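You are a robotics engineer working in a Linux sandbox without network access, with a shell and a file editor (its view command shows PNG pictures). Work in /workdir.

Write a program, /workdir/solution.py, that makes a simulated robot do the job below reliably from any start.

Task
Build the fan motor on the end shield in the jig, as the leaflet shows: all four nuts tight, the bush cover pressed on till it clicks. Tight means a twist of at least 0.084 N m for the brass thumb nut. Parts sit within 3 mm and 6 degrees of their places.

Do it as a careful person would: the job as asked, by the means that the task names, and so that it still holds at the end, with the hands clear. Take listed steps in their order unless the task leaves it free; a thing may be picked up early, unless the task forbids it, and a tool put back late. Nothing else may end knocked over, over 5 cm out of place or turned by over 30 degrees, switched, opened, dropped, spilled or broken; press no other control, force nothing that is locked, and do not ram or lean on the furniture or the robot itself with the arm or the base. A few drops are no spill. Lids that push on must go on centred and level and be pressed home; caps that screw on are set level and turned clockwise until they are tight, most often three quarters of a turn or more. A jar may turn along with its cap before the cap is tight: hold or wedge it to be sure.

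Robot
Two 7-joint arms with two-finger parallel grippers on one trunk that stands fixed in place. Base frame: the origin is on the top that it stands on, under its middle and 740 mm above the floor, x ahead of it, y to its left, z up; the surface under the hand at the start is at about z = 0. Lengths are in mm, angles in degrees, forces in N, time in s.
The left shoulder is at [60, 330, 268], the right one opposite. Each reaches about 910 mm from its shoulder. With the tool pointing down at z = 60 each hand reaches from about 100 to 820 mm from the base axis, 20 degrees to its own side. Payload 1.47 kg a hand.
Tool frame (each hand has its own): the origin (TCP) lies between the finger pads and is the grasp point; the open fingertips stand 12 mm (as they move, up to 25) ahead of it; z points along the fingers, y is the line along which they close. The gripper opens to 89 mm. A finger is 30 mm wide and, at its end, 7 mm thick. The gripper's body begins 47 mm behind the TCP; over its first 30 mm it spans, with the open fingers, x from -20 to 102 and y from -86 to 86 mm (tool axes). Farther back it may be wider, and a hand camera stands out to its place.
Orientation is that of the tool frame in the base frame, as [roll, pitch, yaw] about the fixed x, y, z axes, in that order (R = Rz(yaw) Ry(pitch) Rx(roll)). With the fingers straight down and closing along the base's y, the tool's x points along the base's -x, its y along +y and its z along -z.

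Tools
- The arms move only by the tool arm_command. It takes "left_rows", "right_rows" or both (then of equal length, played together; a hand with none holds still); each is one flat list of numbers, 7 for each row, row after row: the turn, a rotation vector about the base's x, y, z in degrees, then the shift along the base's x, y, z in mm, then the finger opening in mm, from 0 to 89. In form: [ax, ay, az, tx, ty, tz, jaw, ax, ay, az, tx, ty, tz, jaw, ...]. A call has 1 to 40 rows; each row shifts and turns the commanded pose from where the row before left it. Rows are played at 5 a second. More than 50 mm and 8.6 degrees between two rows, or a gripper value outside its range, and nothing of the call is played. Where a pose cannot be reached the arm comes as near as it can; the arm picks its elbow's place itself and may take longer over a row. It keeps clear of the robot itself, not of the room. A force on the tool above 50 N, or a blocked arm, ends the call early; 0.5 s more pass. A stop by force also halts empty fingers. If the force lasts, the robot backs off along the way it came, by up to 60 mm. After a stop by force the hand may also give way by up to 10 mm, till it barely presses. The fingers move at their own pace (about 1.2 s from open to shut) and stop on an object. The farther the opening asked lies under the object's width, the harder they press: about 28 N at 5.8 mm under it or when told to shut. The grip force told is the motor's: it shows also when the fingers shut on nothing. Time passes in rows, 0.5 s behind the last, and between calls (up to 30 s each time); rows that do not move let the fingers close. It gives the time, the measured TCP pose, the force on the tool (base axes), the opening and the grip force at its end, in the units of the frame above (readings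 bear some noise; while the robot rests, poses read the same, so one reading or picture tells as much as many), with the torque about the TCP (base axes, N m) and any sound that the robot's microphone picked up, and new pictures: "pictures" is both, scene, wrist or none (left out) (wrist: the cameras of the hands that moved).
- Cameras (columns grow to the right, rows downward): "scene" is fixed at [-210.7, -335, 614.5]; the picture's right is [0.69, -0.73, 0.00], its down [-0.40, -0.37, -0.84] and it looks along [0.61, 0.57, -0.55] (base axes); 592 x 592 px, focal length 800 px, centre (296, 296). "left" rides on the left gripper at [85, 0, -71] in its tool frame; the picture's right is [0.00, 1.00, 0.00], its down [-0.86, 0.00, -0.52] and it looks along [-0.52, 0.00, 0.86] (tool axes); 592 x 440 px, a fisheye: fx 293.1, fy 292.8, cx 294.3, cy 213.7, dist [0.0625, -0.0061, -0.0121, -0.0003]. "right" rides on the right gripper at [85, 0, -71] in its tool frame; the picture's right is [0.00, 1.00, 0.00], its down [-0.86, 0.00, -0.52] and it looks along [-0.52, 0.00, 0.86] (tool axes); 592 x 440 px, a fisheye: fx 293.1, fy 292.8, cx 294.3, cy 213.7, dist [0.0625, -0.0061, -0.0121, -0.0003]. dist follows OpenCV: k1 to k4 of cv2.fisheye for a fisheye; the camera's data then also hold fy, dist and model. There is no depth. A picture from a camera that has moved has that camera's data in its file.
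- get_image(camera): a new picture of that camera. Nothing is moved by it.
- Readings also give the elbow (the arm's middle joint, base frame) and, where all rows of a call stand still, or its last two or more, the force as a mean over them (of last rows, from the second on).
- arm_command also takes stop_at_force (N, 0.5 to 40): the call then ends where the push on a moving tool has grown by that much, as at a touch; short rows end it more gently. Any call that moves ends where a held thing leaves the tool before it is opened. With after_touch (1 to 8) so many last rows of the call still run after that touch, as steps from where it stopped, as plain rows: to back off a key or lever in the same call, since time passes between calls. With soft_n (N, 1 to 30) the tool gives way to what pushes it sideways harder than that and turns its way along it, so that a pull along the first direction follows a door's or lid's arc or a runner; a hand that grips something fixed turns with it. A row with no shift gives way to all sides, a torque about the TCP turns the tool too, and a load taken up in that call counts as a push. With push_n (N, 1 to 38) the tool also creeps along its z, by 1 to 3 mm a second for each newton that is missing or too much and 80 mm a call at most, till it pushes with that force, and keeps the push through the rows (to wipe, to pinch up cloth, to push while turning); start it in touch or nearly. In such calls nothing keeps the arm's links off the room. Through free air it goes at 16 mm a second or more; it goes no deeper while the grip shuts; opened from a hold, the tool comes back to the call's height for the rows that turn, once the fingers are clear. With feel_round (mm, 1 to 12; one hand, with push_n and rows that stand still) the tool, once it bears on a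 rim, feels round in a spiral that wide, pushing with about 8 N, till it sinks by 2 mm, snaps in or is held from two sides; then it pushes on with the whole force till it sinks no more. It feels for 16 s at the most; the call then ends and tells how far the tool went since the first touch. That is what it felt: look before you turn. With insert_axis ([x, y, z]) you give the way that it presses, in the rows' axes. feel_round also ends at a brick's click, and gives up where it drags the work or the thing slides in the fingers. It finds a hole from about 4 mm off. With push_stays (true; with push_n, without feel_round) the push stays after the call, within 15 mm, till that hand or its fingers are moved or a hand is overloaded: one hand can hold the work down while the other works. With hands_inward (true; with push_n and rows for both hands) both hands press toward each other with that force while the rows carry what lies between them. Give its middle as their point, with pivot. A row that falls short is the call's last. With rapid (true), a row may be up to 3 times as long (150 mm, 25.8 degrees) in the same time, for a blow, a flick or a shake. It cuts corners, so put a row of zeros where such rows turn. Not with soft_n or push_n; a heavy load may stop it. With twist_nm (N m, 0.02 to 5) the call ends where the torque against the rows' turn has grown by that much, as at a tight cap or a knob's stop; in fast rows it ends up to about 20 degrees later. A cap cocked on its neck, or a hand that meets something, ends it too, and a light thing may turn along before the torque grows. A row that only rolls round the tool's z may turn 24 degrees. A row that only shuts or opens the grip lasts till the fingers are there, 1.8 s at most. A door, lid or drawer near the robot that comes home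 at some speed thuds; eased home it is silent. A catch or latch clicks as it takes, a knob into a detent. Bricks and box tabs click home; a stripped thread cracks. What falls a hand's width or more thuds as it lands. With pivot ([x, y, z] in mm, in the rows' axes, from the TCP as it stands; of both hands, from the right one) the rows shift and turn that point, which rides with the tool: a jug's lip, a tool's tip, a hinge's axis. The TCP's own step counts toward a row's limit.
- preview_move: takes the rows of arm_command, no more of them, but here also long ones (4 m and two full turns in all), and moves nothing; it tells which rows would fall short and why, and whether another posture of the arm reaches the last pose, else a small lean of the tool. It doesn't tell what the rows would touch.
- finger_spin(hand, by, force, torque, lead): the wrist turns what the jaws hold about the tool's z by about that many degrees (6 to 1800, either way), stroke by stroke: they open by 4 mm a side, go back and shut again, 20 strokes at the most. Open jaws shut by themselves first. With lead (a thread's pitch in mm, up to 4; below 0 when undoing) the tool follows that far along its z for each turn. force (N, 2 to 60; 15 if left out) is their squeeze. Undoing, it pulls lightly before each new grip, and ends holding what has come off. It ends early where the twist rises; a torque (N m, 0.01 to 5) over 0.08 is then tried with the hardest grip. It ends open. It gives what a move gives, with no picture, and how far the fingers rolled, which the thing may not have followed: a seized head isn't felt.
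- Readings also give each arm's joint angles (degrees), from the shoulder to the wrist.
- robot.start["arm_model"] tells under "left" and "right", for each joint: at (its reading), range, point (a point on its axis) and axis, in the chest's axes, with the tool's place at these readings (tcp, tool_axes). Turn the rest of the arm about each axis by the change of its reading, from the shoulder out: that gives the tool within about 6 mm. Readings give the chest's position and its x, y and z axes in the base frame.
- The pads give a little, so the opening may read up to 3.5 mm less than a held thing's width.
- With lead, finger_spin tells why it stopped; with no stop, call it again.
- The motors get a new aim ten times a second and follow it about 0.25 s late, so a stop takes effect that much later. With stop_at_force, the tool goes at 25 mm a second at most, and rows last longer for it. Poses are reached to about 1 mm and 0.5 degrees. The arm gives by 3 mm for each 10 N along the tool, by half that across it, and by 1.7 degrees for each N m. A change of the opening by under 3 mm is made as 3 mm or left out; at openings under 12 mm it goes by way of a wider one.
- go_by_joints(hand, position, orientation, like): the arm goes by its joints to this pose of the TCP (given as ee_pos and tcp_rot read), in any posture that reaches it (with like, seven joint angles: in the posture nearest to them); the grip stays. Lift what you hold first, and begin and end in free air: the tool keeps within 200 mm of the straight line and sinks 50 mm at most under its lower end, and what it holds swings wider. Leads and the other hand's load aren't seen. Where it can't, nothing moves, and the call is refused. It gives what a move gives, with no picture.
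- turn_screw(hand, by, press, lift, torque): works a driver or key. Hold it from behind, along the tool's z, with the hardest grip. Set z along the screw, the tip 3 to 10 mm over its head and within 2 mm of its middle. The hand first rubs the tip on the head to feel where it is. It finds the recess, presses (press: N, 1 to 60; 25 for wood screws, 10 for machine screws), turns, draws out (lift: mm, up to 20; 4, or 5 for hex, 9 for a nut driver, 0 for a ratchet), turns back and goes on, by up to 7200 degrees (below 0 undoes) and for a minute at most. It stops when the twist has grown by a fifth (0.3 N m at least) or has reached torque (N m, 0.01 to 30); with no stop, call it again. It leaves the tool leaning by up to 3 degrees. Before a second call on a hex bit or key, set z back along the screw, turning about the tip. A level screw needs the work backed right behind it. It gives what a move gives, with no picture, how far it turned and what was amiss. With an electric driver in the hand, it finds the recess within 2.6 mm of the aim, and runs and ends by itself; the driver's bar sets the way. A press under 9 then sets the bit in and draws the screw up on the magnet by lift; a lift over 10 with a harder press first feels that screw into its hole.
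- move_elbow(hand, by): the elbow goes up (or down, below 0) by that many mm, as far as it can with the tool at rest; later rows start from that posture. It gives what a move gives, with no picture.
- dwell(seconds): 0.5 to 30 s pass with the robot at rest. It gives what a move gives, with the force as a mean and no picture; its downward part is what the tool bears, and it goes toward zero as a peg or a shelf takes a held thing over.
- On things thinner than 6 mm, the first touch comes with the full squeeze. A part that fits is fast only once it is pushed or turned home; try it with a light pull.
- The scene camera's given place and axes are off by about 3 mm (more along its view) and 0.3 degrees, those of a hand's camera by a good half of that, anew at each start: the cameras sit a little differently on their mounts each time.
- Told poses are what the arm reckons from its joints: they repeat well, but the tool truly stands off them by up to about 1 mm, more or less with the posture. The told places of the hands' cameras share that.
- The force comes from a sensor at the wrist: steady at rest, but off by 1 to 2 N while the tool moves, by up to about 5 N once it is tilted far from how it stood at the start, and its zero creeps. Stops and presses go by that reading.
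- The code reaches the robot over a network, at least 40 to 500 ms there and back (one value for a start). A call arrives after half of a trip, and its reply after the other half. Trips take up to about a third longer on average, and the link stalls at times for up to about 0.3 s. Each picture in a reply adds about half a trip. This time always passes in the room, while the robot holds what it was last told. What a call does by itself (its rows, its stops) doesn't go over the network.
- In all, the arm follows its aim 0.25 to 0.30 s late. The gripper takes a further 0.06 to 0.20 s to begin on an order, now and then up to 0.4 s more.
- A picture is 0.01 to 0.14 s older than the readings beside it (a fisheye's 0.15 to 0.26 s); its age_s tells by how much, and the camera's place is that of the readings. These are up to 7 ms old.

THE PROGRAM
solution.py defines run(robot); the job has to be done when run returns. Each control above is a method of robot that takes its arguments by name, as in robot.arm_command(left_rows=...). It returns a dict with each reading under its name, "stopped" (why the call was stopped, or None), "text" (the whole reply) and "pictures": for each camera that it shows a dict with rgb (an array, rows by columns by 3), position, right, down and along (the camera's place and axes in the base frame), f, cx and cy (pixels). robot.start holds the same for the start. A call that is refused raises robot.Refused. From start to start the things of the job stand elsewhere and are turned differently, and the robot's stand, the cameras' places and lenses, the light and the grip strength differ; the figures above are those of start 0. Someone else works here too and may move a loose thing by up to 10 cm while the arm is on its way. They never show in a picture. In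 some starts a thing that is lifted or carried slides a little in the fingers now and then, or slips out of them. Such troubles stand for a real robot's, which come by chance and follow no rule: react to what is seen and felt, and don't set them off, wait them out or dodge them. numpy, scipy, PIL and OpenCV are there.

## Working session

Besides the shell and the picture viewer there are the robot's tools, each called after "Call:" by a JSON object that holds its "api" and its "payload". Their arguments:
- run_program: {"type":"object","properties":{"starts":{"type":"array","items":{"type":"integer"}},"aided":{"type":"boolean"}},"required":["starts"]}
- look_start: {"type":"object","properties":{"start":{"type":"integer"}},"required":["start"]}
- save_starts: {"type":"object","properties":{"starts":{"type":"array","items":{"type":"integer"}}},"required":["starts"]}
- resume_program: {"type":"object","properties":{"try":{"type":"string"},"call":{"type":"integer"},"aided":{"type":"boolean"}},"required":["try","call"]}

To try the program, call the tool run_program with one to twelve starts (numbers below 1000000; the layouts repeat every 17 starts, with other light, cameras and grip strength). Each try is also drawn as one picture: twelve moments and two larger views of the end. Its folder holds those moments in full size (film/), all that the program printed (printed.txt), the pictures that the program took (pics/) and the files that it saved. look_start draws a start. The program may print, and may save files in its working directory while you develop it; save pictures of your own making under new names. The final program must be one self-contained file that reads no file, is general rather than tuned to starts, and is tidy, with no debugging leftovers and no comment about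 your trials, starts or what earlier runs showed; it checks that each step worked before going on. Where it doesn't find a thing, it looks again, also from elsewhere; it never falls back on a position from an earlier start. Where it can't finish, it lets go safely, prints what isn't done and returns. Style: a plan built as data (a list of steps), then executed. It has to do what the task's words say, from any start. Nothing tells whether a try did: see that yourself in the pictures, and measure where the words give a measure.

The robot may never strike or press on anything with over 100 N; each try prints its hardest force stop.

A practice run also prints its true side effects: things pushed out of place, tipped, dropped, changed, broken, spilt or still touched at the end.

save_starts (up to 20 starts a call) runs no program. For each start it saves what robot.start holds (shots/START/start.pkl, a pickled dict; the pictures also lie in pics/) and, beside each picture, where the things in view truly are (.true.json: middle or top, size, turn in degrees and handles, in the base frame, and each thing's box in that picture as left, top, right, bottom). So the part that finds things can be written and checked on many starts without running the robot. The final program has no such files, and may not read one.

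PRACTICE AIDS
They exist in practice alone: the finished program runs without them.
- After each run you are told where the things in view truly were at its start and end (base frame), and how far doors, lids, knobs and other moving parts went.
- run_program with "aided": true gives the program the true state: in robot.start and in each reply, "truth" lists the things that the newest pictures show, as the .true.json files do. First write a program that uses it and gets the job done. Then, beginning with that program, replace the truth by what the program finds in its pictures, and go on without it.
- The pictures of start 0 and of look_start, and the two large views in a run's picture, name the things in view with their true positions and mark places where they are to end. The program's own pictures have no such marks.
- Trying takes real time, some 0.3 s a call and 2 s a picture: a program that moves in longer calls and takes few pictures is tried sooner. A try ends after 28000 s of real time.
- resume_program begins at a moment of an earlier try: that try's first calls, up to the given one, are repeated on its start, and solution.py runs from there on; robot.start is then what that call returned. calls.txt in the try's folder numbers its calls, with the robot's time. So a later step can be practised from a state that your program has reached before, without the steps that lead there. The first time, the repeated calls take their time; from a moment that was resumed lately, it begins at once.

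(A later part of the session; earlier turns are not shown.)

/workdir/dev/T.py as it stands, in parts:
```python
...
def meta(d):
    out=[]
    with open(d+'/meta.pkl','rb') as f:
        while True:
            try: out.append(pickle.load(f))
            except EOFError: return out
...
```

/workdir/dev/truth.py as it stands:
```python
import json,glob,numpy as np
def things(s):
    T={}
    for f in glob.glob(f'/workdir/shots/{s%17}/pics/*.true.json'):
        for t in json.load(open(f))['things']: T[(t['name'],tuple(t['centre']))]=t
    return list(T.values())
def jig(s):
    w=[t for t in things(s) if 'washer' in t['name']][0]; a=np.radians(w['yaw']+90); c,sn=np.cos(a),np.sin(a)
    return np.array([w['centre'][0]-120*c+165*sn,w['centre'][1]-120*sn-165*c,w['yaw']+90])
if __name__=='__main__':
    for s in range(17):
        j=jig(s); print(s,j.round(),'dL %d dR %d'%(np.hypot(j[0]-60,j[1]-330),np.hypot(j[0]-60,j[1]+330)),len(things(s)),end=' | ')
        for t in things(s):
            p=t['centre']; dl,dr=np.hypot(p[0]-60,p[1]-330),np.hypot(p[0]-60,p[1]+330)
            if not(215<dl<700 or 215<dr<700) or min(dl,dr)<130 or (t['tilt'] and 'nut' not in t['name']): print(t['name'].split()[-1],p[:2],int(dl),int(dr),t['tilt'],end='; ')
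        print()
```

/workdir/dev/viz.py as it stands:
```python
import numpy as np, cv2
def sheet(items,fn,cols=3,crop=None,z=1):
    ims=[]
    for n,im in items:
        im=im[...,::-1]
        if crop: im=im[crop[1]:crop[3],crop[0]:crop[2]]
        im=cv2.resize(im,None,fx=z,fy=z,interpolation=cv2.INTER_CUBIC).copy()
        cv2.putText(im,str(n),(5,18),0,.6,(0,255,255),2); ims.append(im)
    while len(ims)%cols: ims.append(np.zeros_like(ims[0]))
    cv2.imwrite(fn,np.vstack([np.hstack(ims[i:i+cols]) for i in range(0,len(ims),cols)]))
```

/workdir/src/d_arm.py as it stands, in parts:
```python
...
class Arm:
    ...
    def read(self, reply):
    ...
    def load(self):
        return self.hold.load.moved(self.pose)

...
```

```bash
cd /workdir; python3 - <<'EOF'
from PIL import Image
import json
fs=['597_left','601_left','608_left','625_left']
ims=[Image.open(f'runs/024_start342/pics/{f}.png') for f in fs]
W=Image.new('RGB',(1184,880))
for i,im in enumerate(ims): W.paste(im,(592*(i%2),440*(i//2)))
W.save('/tmp/a.png')
print(open('runs/024_start342/pics/608_left.json').read()[:600])
EOF
sed -n 595,616p runs/024_start342/calls.txt; grep -h -A22 "STEP 13" runs/022_start205/log.txt | cut -c1-200
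```

```text
{"position": [324.2, -28.0, 247.7], "right": [-1.0, -0.0014, -0.0003], "down": [-0.0014, 0.857, 0.5152], "along": [-0.0005, 0.5152, -0.857], "f": 293.1, "cx": 294.3, "cy": 213.7, "fy": 292.8, "dist": [0.0625, -0.0061, -0.0121, -0.0003], "model": "fisheye", "age_s": 0.242}
595 1538.5 s preview_move
596 1540.3 s go_by_joints
597 1541.1 s arm_command
598 1542.2 s arm_command
599 1542.5 s preview_move
600 1542.7 s preview_move
601 1543.8 s go_by_joints
602 1546.5 s arm_command
603 1548.4 s arm_command
604 1549.7 s arm_command
605 1551.4 s arm_command
606 1551.5 s preview_move
607 1553.6 s go_by_joints
608 1554.6 s arm_command
609 1555.8 s arm_command
610 1558.2 s arm_command
611 1560.8 s arm_command
612 1578.7 s arm_command
613 1581.0 s arm_command
614 1582.1 s arm_command
615 1582.2 s preview_move
616 1584.0 s arm_command
STEP 13 felt ring call 665 t 1519 real 3458
  . 667 1521s r go_by_joints [ 386.5 -206.   227. ] F [-0.2 -0.3  0. ] w 12.4 0.0 e-0/-1
  . 668 1523s r go_by_joints [ 347.4 -431.8  284.1] F [-0.1 -0.1  0. ] w 12.4 0.2 e-1/-2
  . 669 1525s r go_by_joints [ 190.2 -554.5  340.4] F [-0.2 -0.2 -0.2] w 12.4 0.0 e-1/-7
  . 672 1526s l 1r j39 [284.9 459.9 340. ] F [0.1 0.  0. ] w 38.9 0.2 e-1/4
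  . 674 1527s l go_by_joints [324.4 413.4 254. ] F [-0.2 -0.1  0. ] w 38.9 0.0 e0/-0
  . 675 1528s l go_by_joints [355.  356.4 167. ] F [-0.2  0.   0. ] w 38.9 0.1 e0/-1
  . 676 1530s l go_by_joints [371.9 289.5  80.6] F [-0.1  0.1  0.1] w 38.9 0.0 e1/-2
  . 677 1531s l 2r j39 picture=wrist [372.1 289.5  81. ] F [-0.2 -0.1  0.1] w 38.9 0.0 e1/-2
 INSPECT felt ring@[371.7 289.7  22.9] ax[0.0, 0.0, 1.0] yaw0 -> felt ring@[370.  288.4  22.9] ax[0.0, 0.0, 1.0] yaw0 score 0.94 
  . 681 1532s l go_by_joints [369.9 288.7  80.9] F [ 0.2 -0.1 -0.3] w 38.9 0.2 e2/-3
  . 682 1534s l 2r j39 picture=wrist [370.5 288.4  80.8] F [-0.1 -0.2 -0.1] w 38.9 0.1 e2/-3
 INSPECT felt ring@[370.  288.4  22.9] ax[0.0, 0.0, 1.0] yaw0 -> felt ring@[370.  288.4  22.9] ax[0.0, 0.0, 1.0] yaw0 score 0.84 
 TAKE l use felt ring@[370.  288.4  22.9] ax[0.0, 0.0, 1.0] yaw0 [ -8. 313.  44.  38.   0.] > [-59. 370. 113. -31.   0.]
  . 686 1536s l 10r j39 stop_at=5 [370.1 288.7  43.3] F [ 0.  -0.2 -0.1] w 38.9 0.0 e2/-2
  . 687 1538s l 1r j25 [370.2 288.7  43.5] F [-0.2  0.1  0.3] w 25.6 2.0 e2/-2
  . 688 1539s l 3r j25 [370.2 288.7  43.5] F [-0.3  0.   0.4] w 25.2 2.1 e2/-2
  . 689 1541s l 5r j25 [370.2 288.6  80.8] F [-0.1 -0.4 -0.1] w 25.2 2.1 e2/-3
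  . 691 1543s l go_by_joints [249.3  35.5 169. ] F [ 0.1 -0.1 -0.1] w 25.2 2.1 e2/-4
  . 692 1544s l 1r j25 [250.3  36.2 169.2] F [ 0.1 -0.1 -0.2] w 25.2 2.1 e1/-2
  . 693 1545s l 2r j25 picture=wrist [250.3  36.2 169.2] F [-0.2 -0.2 -0.2] w 25.2 1.6 e1/-2
   fit felt ring share 0.48 [-0.4  0.   0.8] turn 0.0
 LOAD shift [0. 0. 0.] lean 0.0 felt ring@[250.2  36.4 148.6] ax[0.0, 0.0, 1.0] yaw180 
```

View /tmp/a.png

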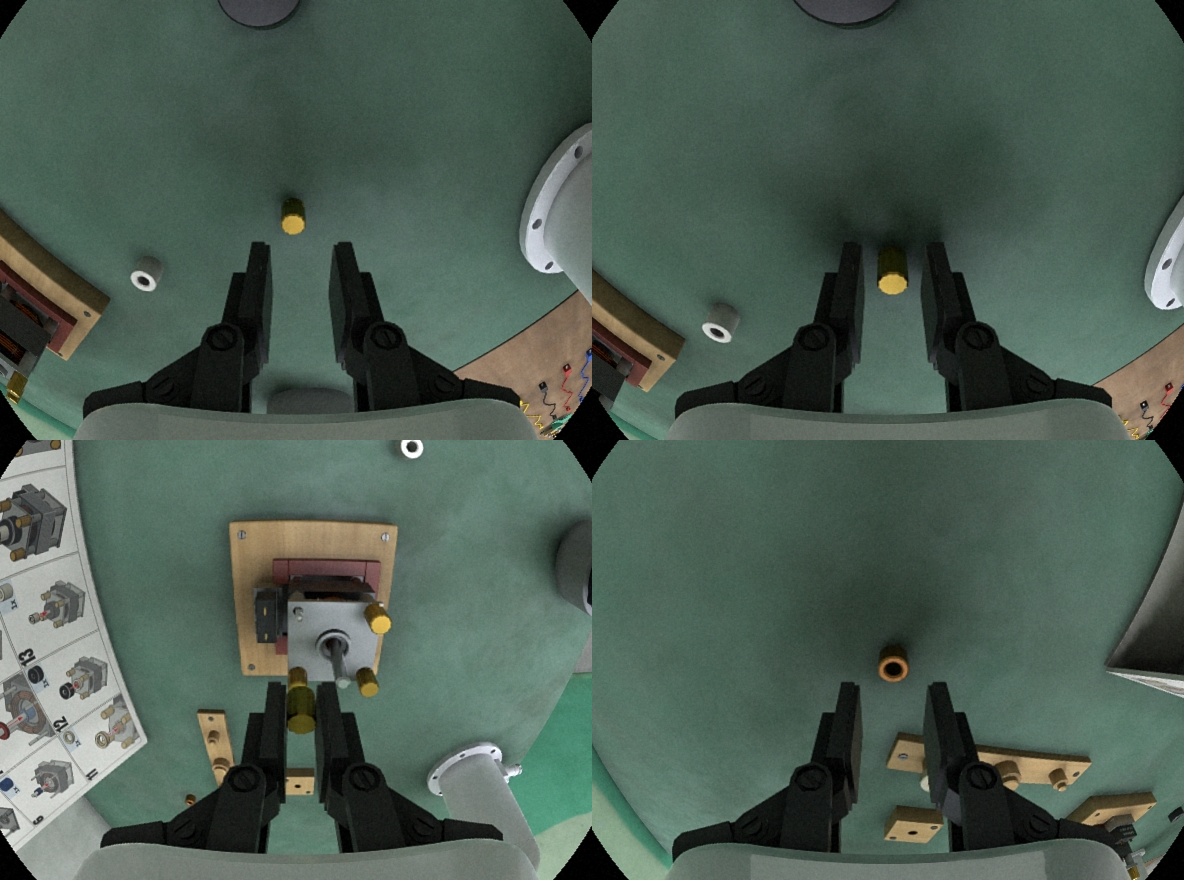

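```bash
cd /workdir; python3 - <<'EOF'
from PIL import Image
import json
fs=['654_left','665_left','677_left','683_left']
ims=[Image.open(f'runs/024_start342/pics/{f}.png') for f in fs]
W=Image.new('RGB',(1184,880))
for i,im in enumerate(ims): W.paste(im,(592*(i%2),440*(i//2)))
W.save('/tmp/a.png')
for f in fs: print(json.load(open(f'runs/024_start342/pics/{f}.json'))['position'])
EOF
```

```text
[503.8, 339.0, 150.8]
[301.8, 2.6, 239.3]
[418.8, 287.8, 363.6]
[417.6, 372.4, 364.2]
```

View /tmp/a.png

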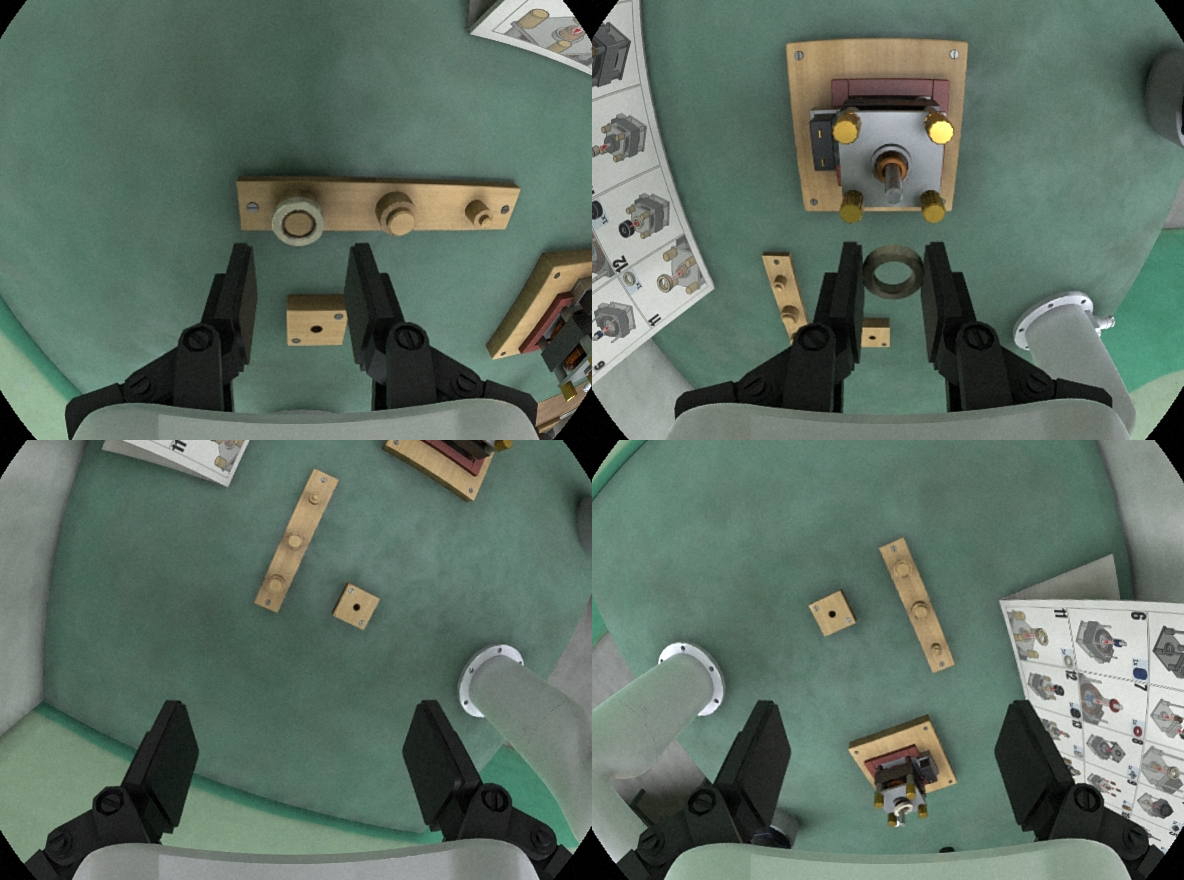

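```bash
cd /workdir; sed -n 60,100p dev/T.py; python3 - <<'EOF'
exec(open('/workdir/dev/T.py').read())
from PIL import Image
import json
ims=[]
def crop(p): return np.array(Image.open(p).convert('RGB'))[130:320,235:365]
ims.append(crop('runs/024_start342/pics/665_left.png'))
for d in sorted(glob.glob('runs/022_start2*'))[:7]:
    for m in meta(d):
        if m['kind']=='shot' and m['load'] and m['load'][0]=='felt ring' and m['state']['step']==13:
            for p in glob.glob(d+'/pics/*_'+m['hand']+'.png'):
                if np.allclose(json.load(open(p[:-3]+'json'))['position'],m['cam']['position'],atol=.11): ims.append(crop(p)); print(d,p,m['load'][1][:3,3].round(1),m['w']); break
ims=ims[:8]
while len(ims)<8: ims.append(ims[0]*0)
im=np.vstack([np.hstack(ims[:4]),np.hstack(ims[4:])]); im=cv2.resize(im,None,fx=2.5,fy=2.5,interpolation=cv2.INTER_CUBIC)
Image.fromarray((255*(im/255.)**.7).astype(np.uint8)).save('/tmp/a.png')
EOF
```

```text
import hashlib
PARTS={p.name:p for p in NAMES.values()}
def meta(d):
    out=[]
    with open(d+'/meta.pkl','rb') as f:
        while True:
            try: out.append(pickle.load(f))
            except EOFError: return out
def shots(d):
    ims={}
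    for f in glob.glob(d+'/pics/*.png'):
        im=np.ascontiguousarray(cv2.imread(f)[...,::-1]); ims[hashlib.md5(im.tobytes()).hexdigest()]=im
    out=[]
    for m in meta(d):
        if m['kind']=='shot' and m['md5'] in ims:
            m['cam']['rgb']=ims[m['md5']]; m['view']=View(m['cam'],m['tool'],m['w'],m['mount']); out.append(m)
    return out
def bench_of(st):
    b=Bench((),st['room_jig'],st['leaflet'],[s.part for s in PLAN]); b.motor=Body(b.motor.shape,st['jig'])
    for s in PLAN[:st['step']]: b.build(s)
    b.loose=[Thing(PARTS[n].shape,p,PARTS[n],k) for n,p,k in st['loose']]; return b
runs/022_start205 runs/022_start205/pics/748_left.png [-0.3  0.  23.5] 25.2
runs/022_start206 runs/022_start206/pics/913_left.png [-0.2  0.  24. ] 24.8
runs/022_start207 runs/022_start207/pics/822_left.png [-0.1  0.  23.6] 25.2
runs/022_start208 runs/022_start208/pics/923_left.png [-0.9  0.  23.8] 25.2
runs/022_start210 runs/022_start210/pics/778_left.png [ 0.1 -0.  23.9] 25.2
runs/022_start211 runs/022_start211/pics/876_left.png [ 0.5  0.  23.8] 25.6
runs/022_start213 runs/022_start213/pics/798_left.png [ 0.1  0.  24.3] 24.8
```

View /tmp/a.png

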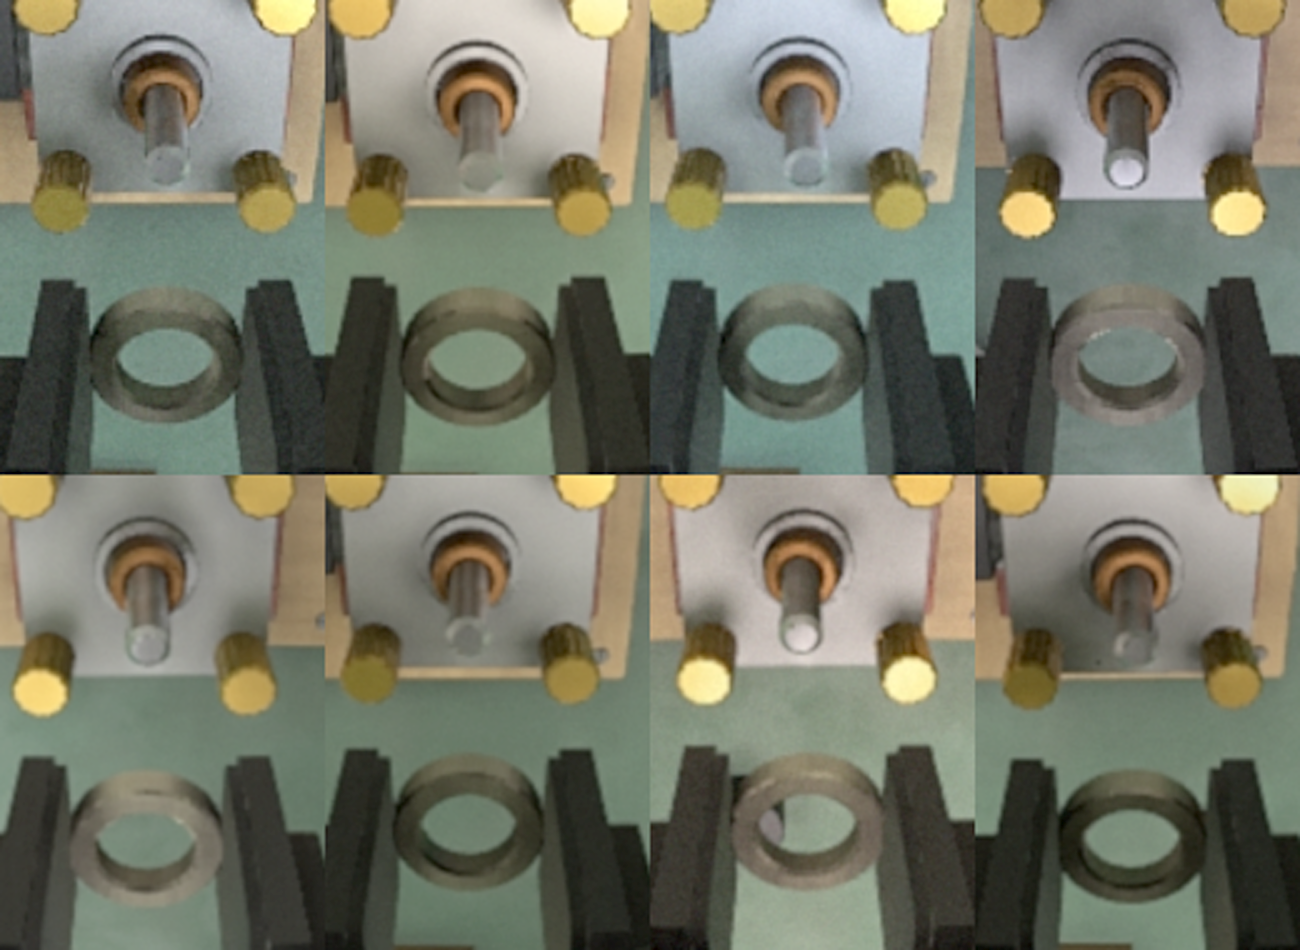

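```bash
cd /workdir; python3 - <<'EOF'
import glob,re
for f in sorted(glob.glob('runs/02[0-3]*/log.txt')):
    L=open(f).read().split('\n'); step=None; buf=[]
    for l in L:
        if l.startswith('STEP'): step=int(l.split()[1]); buf=[]
        if l.startswith(' LOAD'): buf=[]
        buf.append(l)
        if l.startswith(' INSERTED') and step in (2,13):
            fr=[x for x in buf if 'feel_ro' in x]
            if fr:
                print(f.split('/')[1],step)
                for x in buf[1:]: print('   ',x[:200].replace('; the commanded pose is now the measured one',''))
EOF
grep -h "INSERTED" runs/02[0-3]*/log.txt | wc -l; for f in runs/02[0-3]*/log.txt; do awk '/^STEP/{s=$2} (s==2||s==13)&&/INSERTED/{print s,$0}' $f; done | awk '{print $1,$3,$5}' | sort | uniq -c | awk '{printf "%s x(%s %s %s) ",$1,$2,$3,$4}'
```

```text
020_start100 2
       fit 20 share 0.70 [ 0.1 -0.3  0. ] turn 0.2
      . 168 257s l 1r j25 [250.  313.6 139.2] F [ 0.5 -0.3 -0.3] w 24.9 3.0 e0/-1
      . 169 260s l 15r j25 stop_at=4 [250.  313.4  65.4] F [ 0.4 -0.1 -0.2] w 24.9 2.8 e-40/117
      . 170 262s l 11r j25 stop_at=4 [250.  313.7  59.7] F [0.8 0.  0.3] w 24.9 2.5 e-45/127 TOUCH
      . 171 270s l 3r j25 push_n=8 feel_ro=2.5 [246.6 314.5  48.9] F [ 0.5 -0.1  0.4] w 25.5 1.9 e-61/178 the left tool went since the first touch: [-4.2, 0.8, -1.1] stopped in row 3 (left hand): the held
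     INSERTED height -4.0 off [-3.5  0.9 -4. ]
020_start101 13
       fit 46 share 0.60 [0.4 0.1 0. ] turn 0.2
      . 710 1612s l 1r j25 [300.2 164.2 169.8] F [-0.1 -0.5  0.5] w 25.6 2.4 e-0/1
      . 711 1614s l 9r j25 stop_at=4 [300.3 164.6 126.4] F [-0.3 -0.8  0.6] w 25.6 2.1 e0/-0
      . 712 1616s l 11r j25 stop_at=4 [300.5 164.3 119.6] F [-0.2 -0.2  0.4] w 25.6 2.2 e0/-0 TOUCH
      . 713 1635s l 3r j25 push_n=8 feel_ro=2.5 [297.5 165.8 109.1] F [-0.4 -4.9  8.8] w 24.9 2.0 e0/-1 the left tool went since the first touch: [-2.6, 1.5, 0.0]
     INSERTED height -3.9 off [-3.1  1.1 -3.9]
020_start108 2
       fit 20 share 0.72 [-1.2  0.9  0. ] turn 1.0
      . 179 314s l 1r j25 [199.1  64.  138.6] F [-0.2 -0.2 -0.3] w 24.8 1.9 e1/-2
      . 180 317s l 15r j25 stop_at=4 [199.6  64.3  66. ] F [ 0.  -0.3  0. ] w 25.2 1.8 e1/-2
      . 181 320s l 11r j25 stop_at=4 [199.7  64.   55.3] F [-0.2 -0.2 -0.1] w 25.2 2.1 e1/-2 TOUCH
      . 182 337s l 3r j25 push_n=8 feel_ro=2.5 [199.3  62.5  49.1] F [1.  0.  6.8] w 24.1 4.5 e2/-2 the left tool went since the first touch: [-0.4, -0.9, -3.7]
     INSERTED height -4.2 off [-0.  -1.6 -4.2]
020_start117 13
       fit 46 share 0.63 [ 0.2 -0.7  0. ] turn 0.2
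      . 704 1738s l 1r j25 [251.1 313.  169. ] F [-1.1 -1.1  0.5] w 25.2 2.2 e0/-0
      . 705 1741s l 9r j25 stop_at=4 [251.1 313.6 125.7] F [-0.8 -1.1  0.8] w 25.2 2.5 e0/0
      . 706 1743s l 11r j25 stop_at=4 [251.2 313.8 118.4] F [-0.9 -1.5  0.5] w 25.2 1.9 e-0/-0 TOUCH
      . 707 1761s l 3r j25 push_n=8 feel_ro=2.5 [253.2 314.  109. ] F [-8.1  0.4  8.7] w 25.2 2.0 e0/-0 the left tool went since the first touch: [1.3, 0.2, 0.0]
     INSERTED height -3.8 off [ 2.3  0.2 -3.8]
020_start86 13
       fit 46 share 0.52 [0.3 0.1 0. ] turn 0.4
      . 830 1795s l 1r j25 [249.9  13.6 168.9] F [-0.2  0.1  0.2] w 25.2 1.0 e3/-3
      . 831 1798s l 9r j25 stop_at=4 [249.5  14.3 125.4] F [-0.3  0.1  0.1] w 25.2 1.3 e3/-3
      . 832 1800s l 11r j25 stop_at=4 [249.1  14.1 117.1] F [-0.2  0.2  0.3] w 25.2 0.9 e3/-3 TOUCH
      . 833 1818s l 3r j25 push_n=8 feel_ro=2.5 [250.7  14.  109.1] F [-2.1  2.4  8.4] w 23.5 11.8 e3/-2 the left tool went since the first touch: [0.9, 0.3, 0.1]
     INSERTED height -3.6 off [ 0.9  0.  -3.6]
020_start88 13
       fit 46 share 0.62 [-0.6 -0.4  0. ] turn 0.0
      . 699 1446s l 1r j25 [248.4 213.7 168.4] F [ 0.1 -0.4 -0.2] w 25.2 1.8 e-1/4
      . 700 1448s l 9r j25 stop_at=4 [248.6 213.7 126. ] F [-0.1 -0.5 -0.1] w 25.2 1.4 e-1/3
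      . 701 1450s l 11r j25 stop_at=4 [248.7 213.8 117.3] F [ 0.  -0.2 -0.3] w 25.2 1.4 e-1/3 TOUCH
      . 702 1468s l 3r j25 push_n=8 feel_ro=2.5 [249.4 214.6 109.2] F [-3.7 -0.4  9.8] w 23.2 11.8 e-0/2 the left tool went since the first touch: [0.5, 1.1, 0.1]
     INSERTED height -3.4 off [ 0.5  0.8 -3.4]
020_start92 13
       fit 46 share 0.67 [0.1 1.1 0. ] turn 0.1
      . 753 1839s l 1r j25 [299.7 163.6 169. ] F [ 0.1 -0.1  0.2] w 24.8 2.4 e0/-0
      . 754 1842s l 9r j25 stop_at=4 [299.9 163.6 125.7] F [ 0.1 -0.4  0.5] w 24.8 2.1 e0/-1
      . 755 1844s l 11r j25 stop_at=4 [300.6 163.3 119.2] F [0.  0.  0.2] w 24.8 1.1 e1/-2 TOUCH
      . 756 1863s l 3r j25 push_n=8 feel_ro=2.5 [300.6 166.5 110.4] F [-0.6 -8.3  8.1] w 23.9 13.4 e0/0 the left tool went since the first touch: [0.1, 3.4, 1.3]
     INSERTED height -2.8 off [ 0.3  2.5 -2.8]
020_start98 2
       fit 20 share 0.75 [-0.3 -0.6  0. ] turn 0.1
      . 159 251s l 1r j25 [249.   13.2 139. ] F [-0.4  0.1  0.2] w 24.0 3.7 e4/-4
      . 160 254s l 15r j25 stop_at=4 [249.   13.4  65.8] F [0.1 0.2 0.2] w 24.0 3.7 e4/-0
      . 161 257s l 11r j25 stop_at=4 [250.2  12.9  57.5] F [0.3 0.1 0. ] w 24.4 3.5 e4/-0 TOUCH
      . 162 275s l 3r j25 push_n=8 feel_ro=2.5 [248.6  11.7  49.2] F [-3.4 -0.4 10.2] w 24.4 4.2 e6/1 the left tool went since the first touch: [-0.7, -1.0, -0.2]
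     INSERTED height -3.6 off [-1.4 -2.  -3.6]
022_start206 2
       fit 20 share 0.78 [-0.2  0.1  0. ] turn 0.0
      . 181 290s l 1r j25 [299.2  63.8 138.8] F [-0.8 -0.1  0.2] w 25.2 1.6 e3/-4
      . 182 294s l 15r j25 stop_at=4 [300.1  64.1  65.7] F [-0.7  0.1  0.3] w 25.2 2.1 e3/-1
      . 183 296s l 11r j25 stop_at=4 [299.9  63.6  57.6] F [-0.5  0.2  0.2] w 25.2 1.7 e3/-1 TOUCH
      . 184 314s l 3r j25 push_n=8 feel_ro=2.5 [299.3  64.1  49. ] F [0.9 1.7 9.2] w 24.5 12.9 e4/-0 the left tool went since the first touch: [-0.7, 0.3, 0.0]
     INSERTED True height -4.1 off [-0.5 -0.  -4.1]
022_start206 13
       fit 46 share 0.63 [-0.4 -0.5  0. ] turn 0.0
      . 853 1864s l 1r j25 [299.3  63.3 168.9] F [ 1.  -0.7  1.5] w 24.8 1.9 e3/-4
      . 854 1866s l 9r j25 stop_at=4 [299.4  63.6 125.9] F [ 1.1 -0.4  1.7] w 24.8 1.8 e3/-3
      . 855 1868s l 11r j25 stop_at=4 [299.1  63.5 119.1] F [ 1.3 -0.8  1.3] w 25.2 1.9 e3/-3 TOUCH
      . 856 1881s l 3r j25 push_n=8 feel_ro=2.5 [299.5  63.6 109.3] F [-2.   2.   9.2] w 24.8 2.5 e3/-3
     INSERTED True height -3.7 off [-0.1 -0.3 -3.7]
022_start207 13
       fit 46 share 0.63 [-0.6 -0.   0. ] turn 0.2
      . 762 1890s l 1r j25 [249.8 214.3 168.4] F [-0.3  0.5  0.4] w 25.2 2.0 e-1/4
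      . 763 1893s l 9r j25 stop_at=4 [249.9 213.8 125.3] F [-0.1  0.5  0.6] w 25.2 1.8 e-1/2
      . 764 1896s l 11r j25 stop_at=4 [250.1 214.5 115.9] F [-0.1  0.1  0.4] w 24.8 1.6 e-1/3 TOUCH
      . 765 1913s l 3r j25 push_n=8 feel_ro=2.5 [250.5 213.8 109.1] F [-0.3  4.1  8.3] w 25.2 1.9 e-0/2 the left tool went since the first touch: [0.4, -0.1, -2.4]
     INSERTED True height -3.5 off [ 0.8 -0.1 -3.5]
022_start208 2
       fit 20 share 0.71 [-0.7  0.1  0. ] turn 0.1
      . 148 219s l 1r j25 [327.7 186.3 139.2] F [ 0.8 -0.2 -0.8] w 25.2 1.7 e1/-2
      . 149 222s l 15r j25 stop_at=4 [327.7 186.6  66.3] F [ 0.7  0.  -0.2] w 25.2 2.3 e2/-2
      . 150 224s l 11r j25 stop_at=4 [328.1 186.1  59.9] F [ 0.7 -0.2  0. ] w 25.2 2.0 e2/-2 TOUCH
      . 151 243s l 3r j25 push_n=8 feel_ro=2.5 [328.5 186.4  49.2] F [-2.6  2.3  7.3] w 24.8 13.9 e2/-2 the left tool went since the first touch: [0.8, 0.1, 0.0]
     INSERTED True height -4.2 off [ 0.7  0.5 -4.2]
022_start211 13
       fit 46 share 0.66 [-0.   0.3  0. ] turn 0.3
      . 818 1772s l 1r j25 [299.  164.6 168.9] F [-0.2  0.1 -0.5] w 25.2 1.6 e0/0
      . 819 1774s l 9r j25 stop_at=4 [298.8 164.3 126.3] F [ 0.1 -0.2 -0.5] w 25.2 1.7 e0/-1
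      . 820 1776s l 11r j25 stop_at=4 [299.2 164.3 117.8] F [-0.1  0.2 -0.5] w 25.2 0.5 e0/-1 TOUCH
      . 821 1795s l 3r j25 push_n=8 feel_ro=2.5 [300.3 165.3 108.9] F [ 0.3 -1.5  8.6] w 24.1 5.2 e1/-1 the left tool went since the first touch: [1.1, 1.1, 0.1]
     INSERTED True height -3.9 off [ 1.3  0.8 -3.9]
022_start213 2
       fit 20 share 0.72 [0.1 0.3 0. ] turn 0.3
      . 174 294s l 1r j25 [299.   63.9 140.6] F [-0.4  0.6  0.2] w 24.8 2.6 e2/-3
      . 175 298s l 15r j25 stop_at=4 [299.4  64.   66.7] F [-0.5  0.3  0.5] w 24.8 2.3 e2/-1
      . 176 300s l 11r j25 stop_at=4 [300.   63.9  60.9] F [-0.6  0.6  0.4] w 24.3 3.0 e2/-1 TOUCH
      . 177 312s l 3r j25 push_n=8 feel_ro=2.5 [300.   64.1  49. ] F [-1.9  1.8  6.5] w 24.8 2.7 e3/-0
     INSERTED True height -5.3 off [ 0.5 -0.1 -5.3]
022_start213 13
       fit 46 share 0.59 [-0.2  0.3  0. ] turn 0.5
      . 740 1736s l 1r j25 [299.9  64.8 169.7] F [-0.2  0.3  0.6] w 25.3 1.8 e4/-6
      . 741 1739s l 9r j25 stop_at=4 [300.1  64.8 126.3] F [-0.4  0.6  0.7] w 24.8 1.8 e4/-5
      . 742 1741s l 11r j25 stop_at=4 [300.   64.6 119.6] F [-0.3  0.5  0.7] w 24.8 1.8 e4/-5 TOUCH
      . 743 1754s l 3r j25 push_n=8 feel_ro=2.5 [300.4  64.4 109.2] F [-2.5  2.4  8.5] w 24.3 1.3 e5/-4
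     INSERTED True height -4.1 off [ 0.8 -0.7 -4.1]
022_start214 2
       fit 20 share 0.77 [-0.3 -0.6  0. ] turn 0.1
      . 145 220s l 1r j25 [249.5 113.4 139.3] F [ 0.3  0.5 -0.5] w 24.8 2.6 e2/-6
      . 146 224s l 15r j25 stop_at=4 [249.1 114.3  65.5] F [ 0.3  0.2 -0.3] w 24.8 2.9 e3/-4
      . 147 226s l 11r j25 stop_at=4 [250.  113.3  58.8] F [ 0.4  0.2 -0.4] w 24.8 2.7 e3/-5 TOUCH
      . 148 227s l 3r j25 push_n=8 feel_ro=2.5 [249.8 113.4  54.2] F [ 0.3  0.2 -0.4] w 24.4 2.1 e3/-4 stopped in row 3 (left hand): the held thing left the tool; the commanded pose is now the measured on
     INSERTED True height 1.0 off [ 0.3 -0.3  1. ]
022_start214 13
       fit 46 share 0.65 [-0.2  0.2  0. ] turn 0.1
      . 808 1713s l 1r j25 [249.5 114.8 169.4] F [-1.2  1.1 -0.1] w 24.0 2.5 e2/-7
      . 809 1716s l 9r j25 stop_at=4 [250.1 114.3 126.3] F [-1.2  1.1 -0.1] w 24.0 2.7 e3/-7
      . 810 1718s l 11r j25 stop_at=4 [249.8 114.4 120.1] F [-1.5  0.8 -0.1] w 24.0 3.2 e3/-6 TOUCH
      . 811 1721s l 3r j25 push_n=8 feel_ro=2.5 [249.9 114.2 109.5] F [-0.4  0.8 -0.4] w 23.6 3.0 e3/-7 the left tool went since the first touch: [-0.5, 0.5, -4.5] stopped in row 3 (left hand): the held t
     INSERTED True height -3.9 off [ 0.3 -0.2 -3.9]
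022_start215 2
       fit 20 share 0.72 [0.1 0.2 0. ] turn 0.1
      . 154 245s l 1r j25 [328.2 185.9 139. ] F [-0.2  0.1  0. ] w 25.2 2.3 e1/-2
      . 155 249s l 15r j25 stop_at=4 [327.7 186.4  66.3] F [ 0.2 -0.2  0. ] w 25.2 2.2 e1/-2
      . 156 251s l 11r j25 stop_at=4 [328.2 186.3  59.9] F [-0.2  0.   0.2] w 25.2 2.2 e1/-2 TOUCH
      . 157 269s l 3r j25 push_n=8 feel_ro=2.5 [330.1 187.1  48.7] F [-3.8  1.2  9.2] w 25.6 2.7 e2/-1 the left tool went since the first touch: [1.1, 1.2, -0.1]
     INSERTED True height -4.8 off [ 0.8  1.8 -4.8]
023_start91 2
       fit 20 share 0.70 [-0.7  0.5  0. ] turn 0.1
      . 266 483s l 1r j25 [199.7  62.5 140. ] F [ 0.2 -0.3 -0.1] w 24.5 2.8 e3/-8
      . 267 487s l 15r j25 stop_at=4 [200.1  62.8  66.2] F [ 0.5 -0.4 -0.2] w 24.5 3.2 e4/-5
      . 268 490s l 11r j25 stop_at=4 [200.3  63.1  60.2] F [ 0.3 -0.1  0.1] w 24.5 2.7 e4/-4 TOUCH
      . 269 492s l 3r j25 push_n=8 feel_ro=2.5 [200.3  63.   54.7] F [ 0.2  0.1 -0.1] w 24.8 2.5 e4/-4 stopped in row 3 (left hand): the held thing left the tool; the commanded pose is now the measured on
     INSERTED True height 0.7 off [0.4 0.  0.7]
400
1 x(13 True -0.3) 1 x(13 True -0.4) 1 x(13 True -0.8) 1 x(13 True -1.6) 2 x(13 True -1.7) 1 x(13 True -2.5) 1 x(13 True -3.5) 1 x(13 True -3.7) 2 x(13 True -3.9) 1 x(13 True -4.1) 9 x(13 height off) 1 x(2 True -0.2) 1 x(2 True -0.3) 1 x(2 True -0.4) 1 x(2 True -1.0) 1 x(2 True -1.3) 2 x(2 True -1.4) 1 x(2 True -1.7) 1 x(2 True -2.6) 1 x(2 True -2.7) 1 x(2 True -4.1) 1 x(2 True -4.2) 1 x(2 True -4.8) 1 x(2 True -5.3) 1 x(2 True 0.3) 1 x(2 True 0.7) 1 x(2 True 1.0) 12 x(2 height off) 
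```

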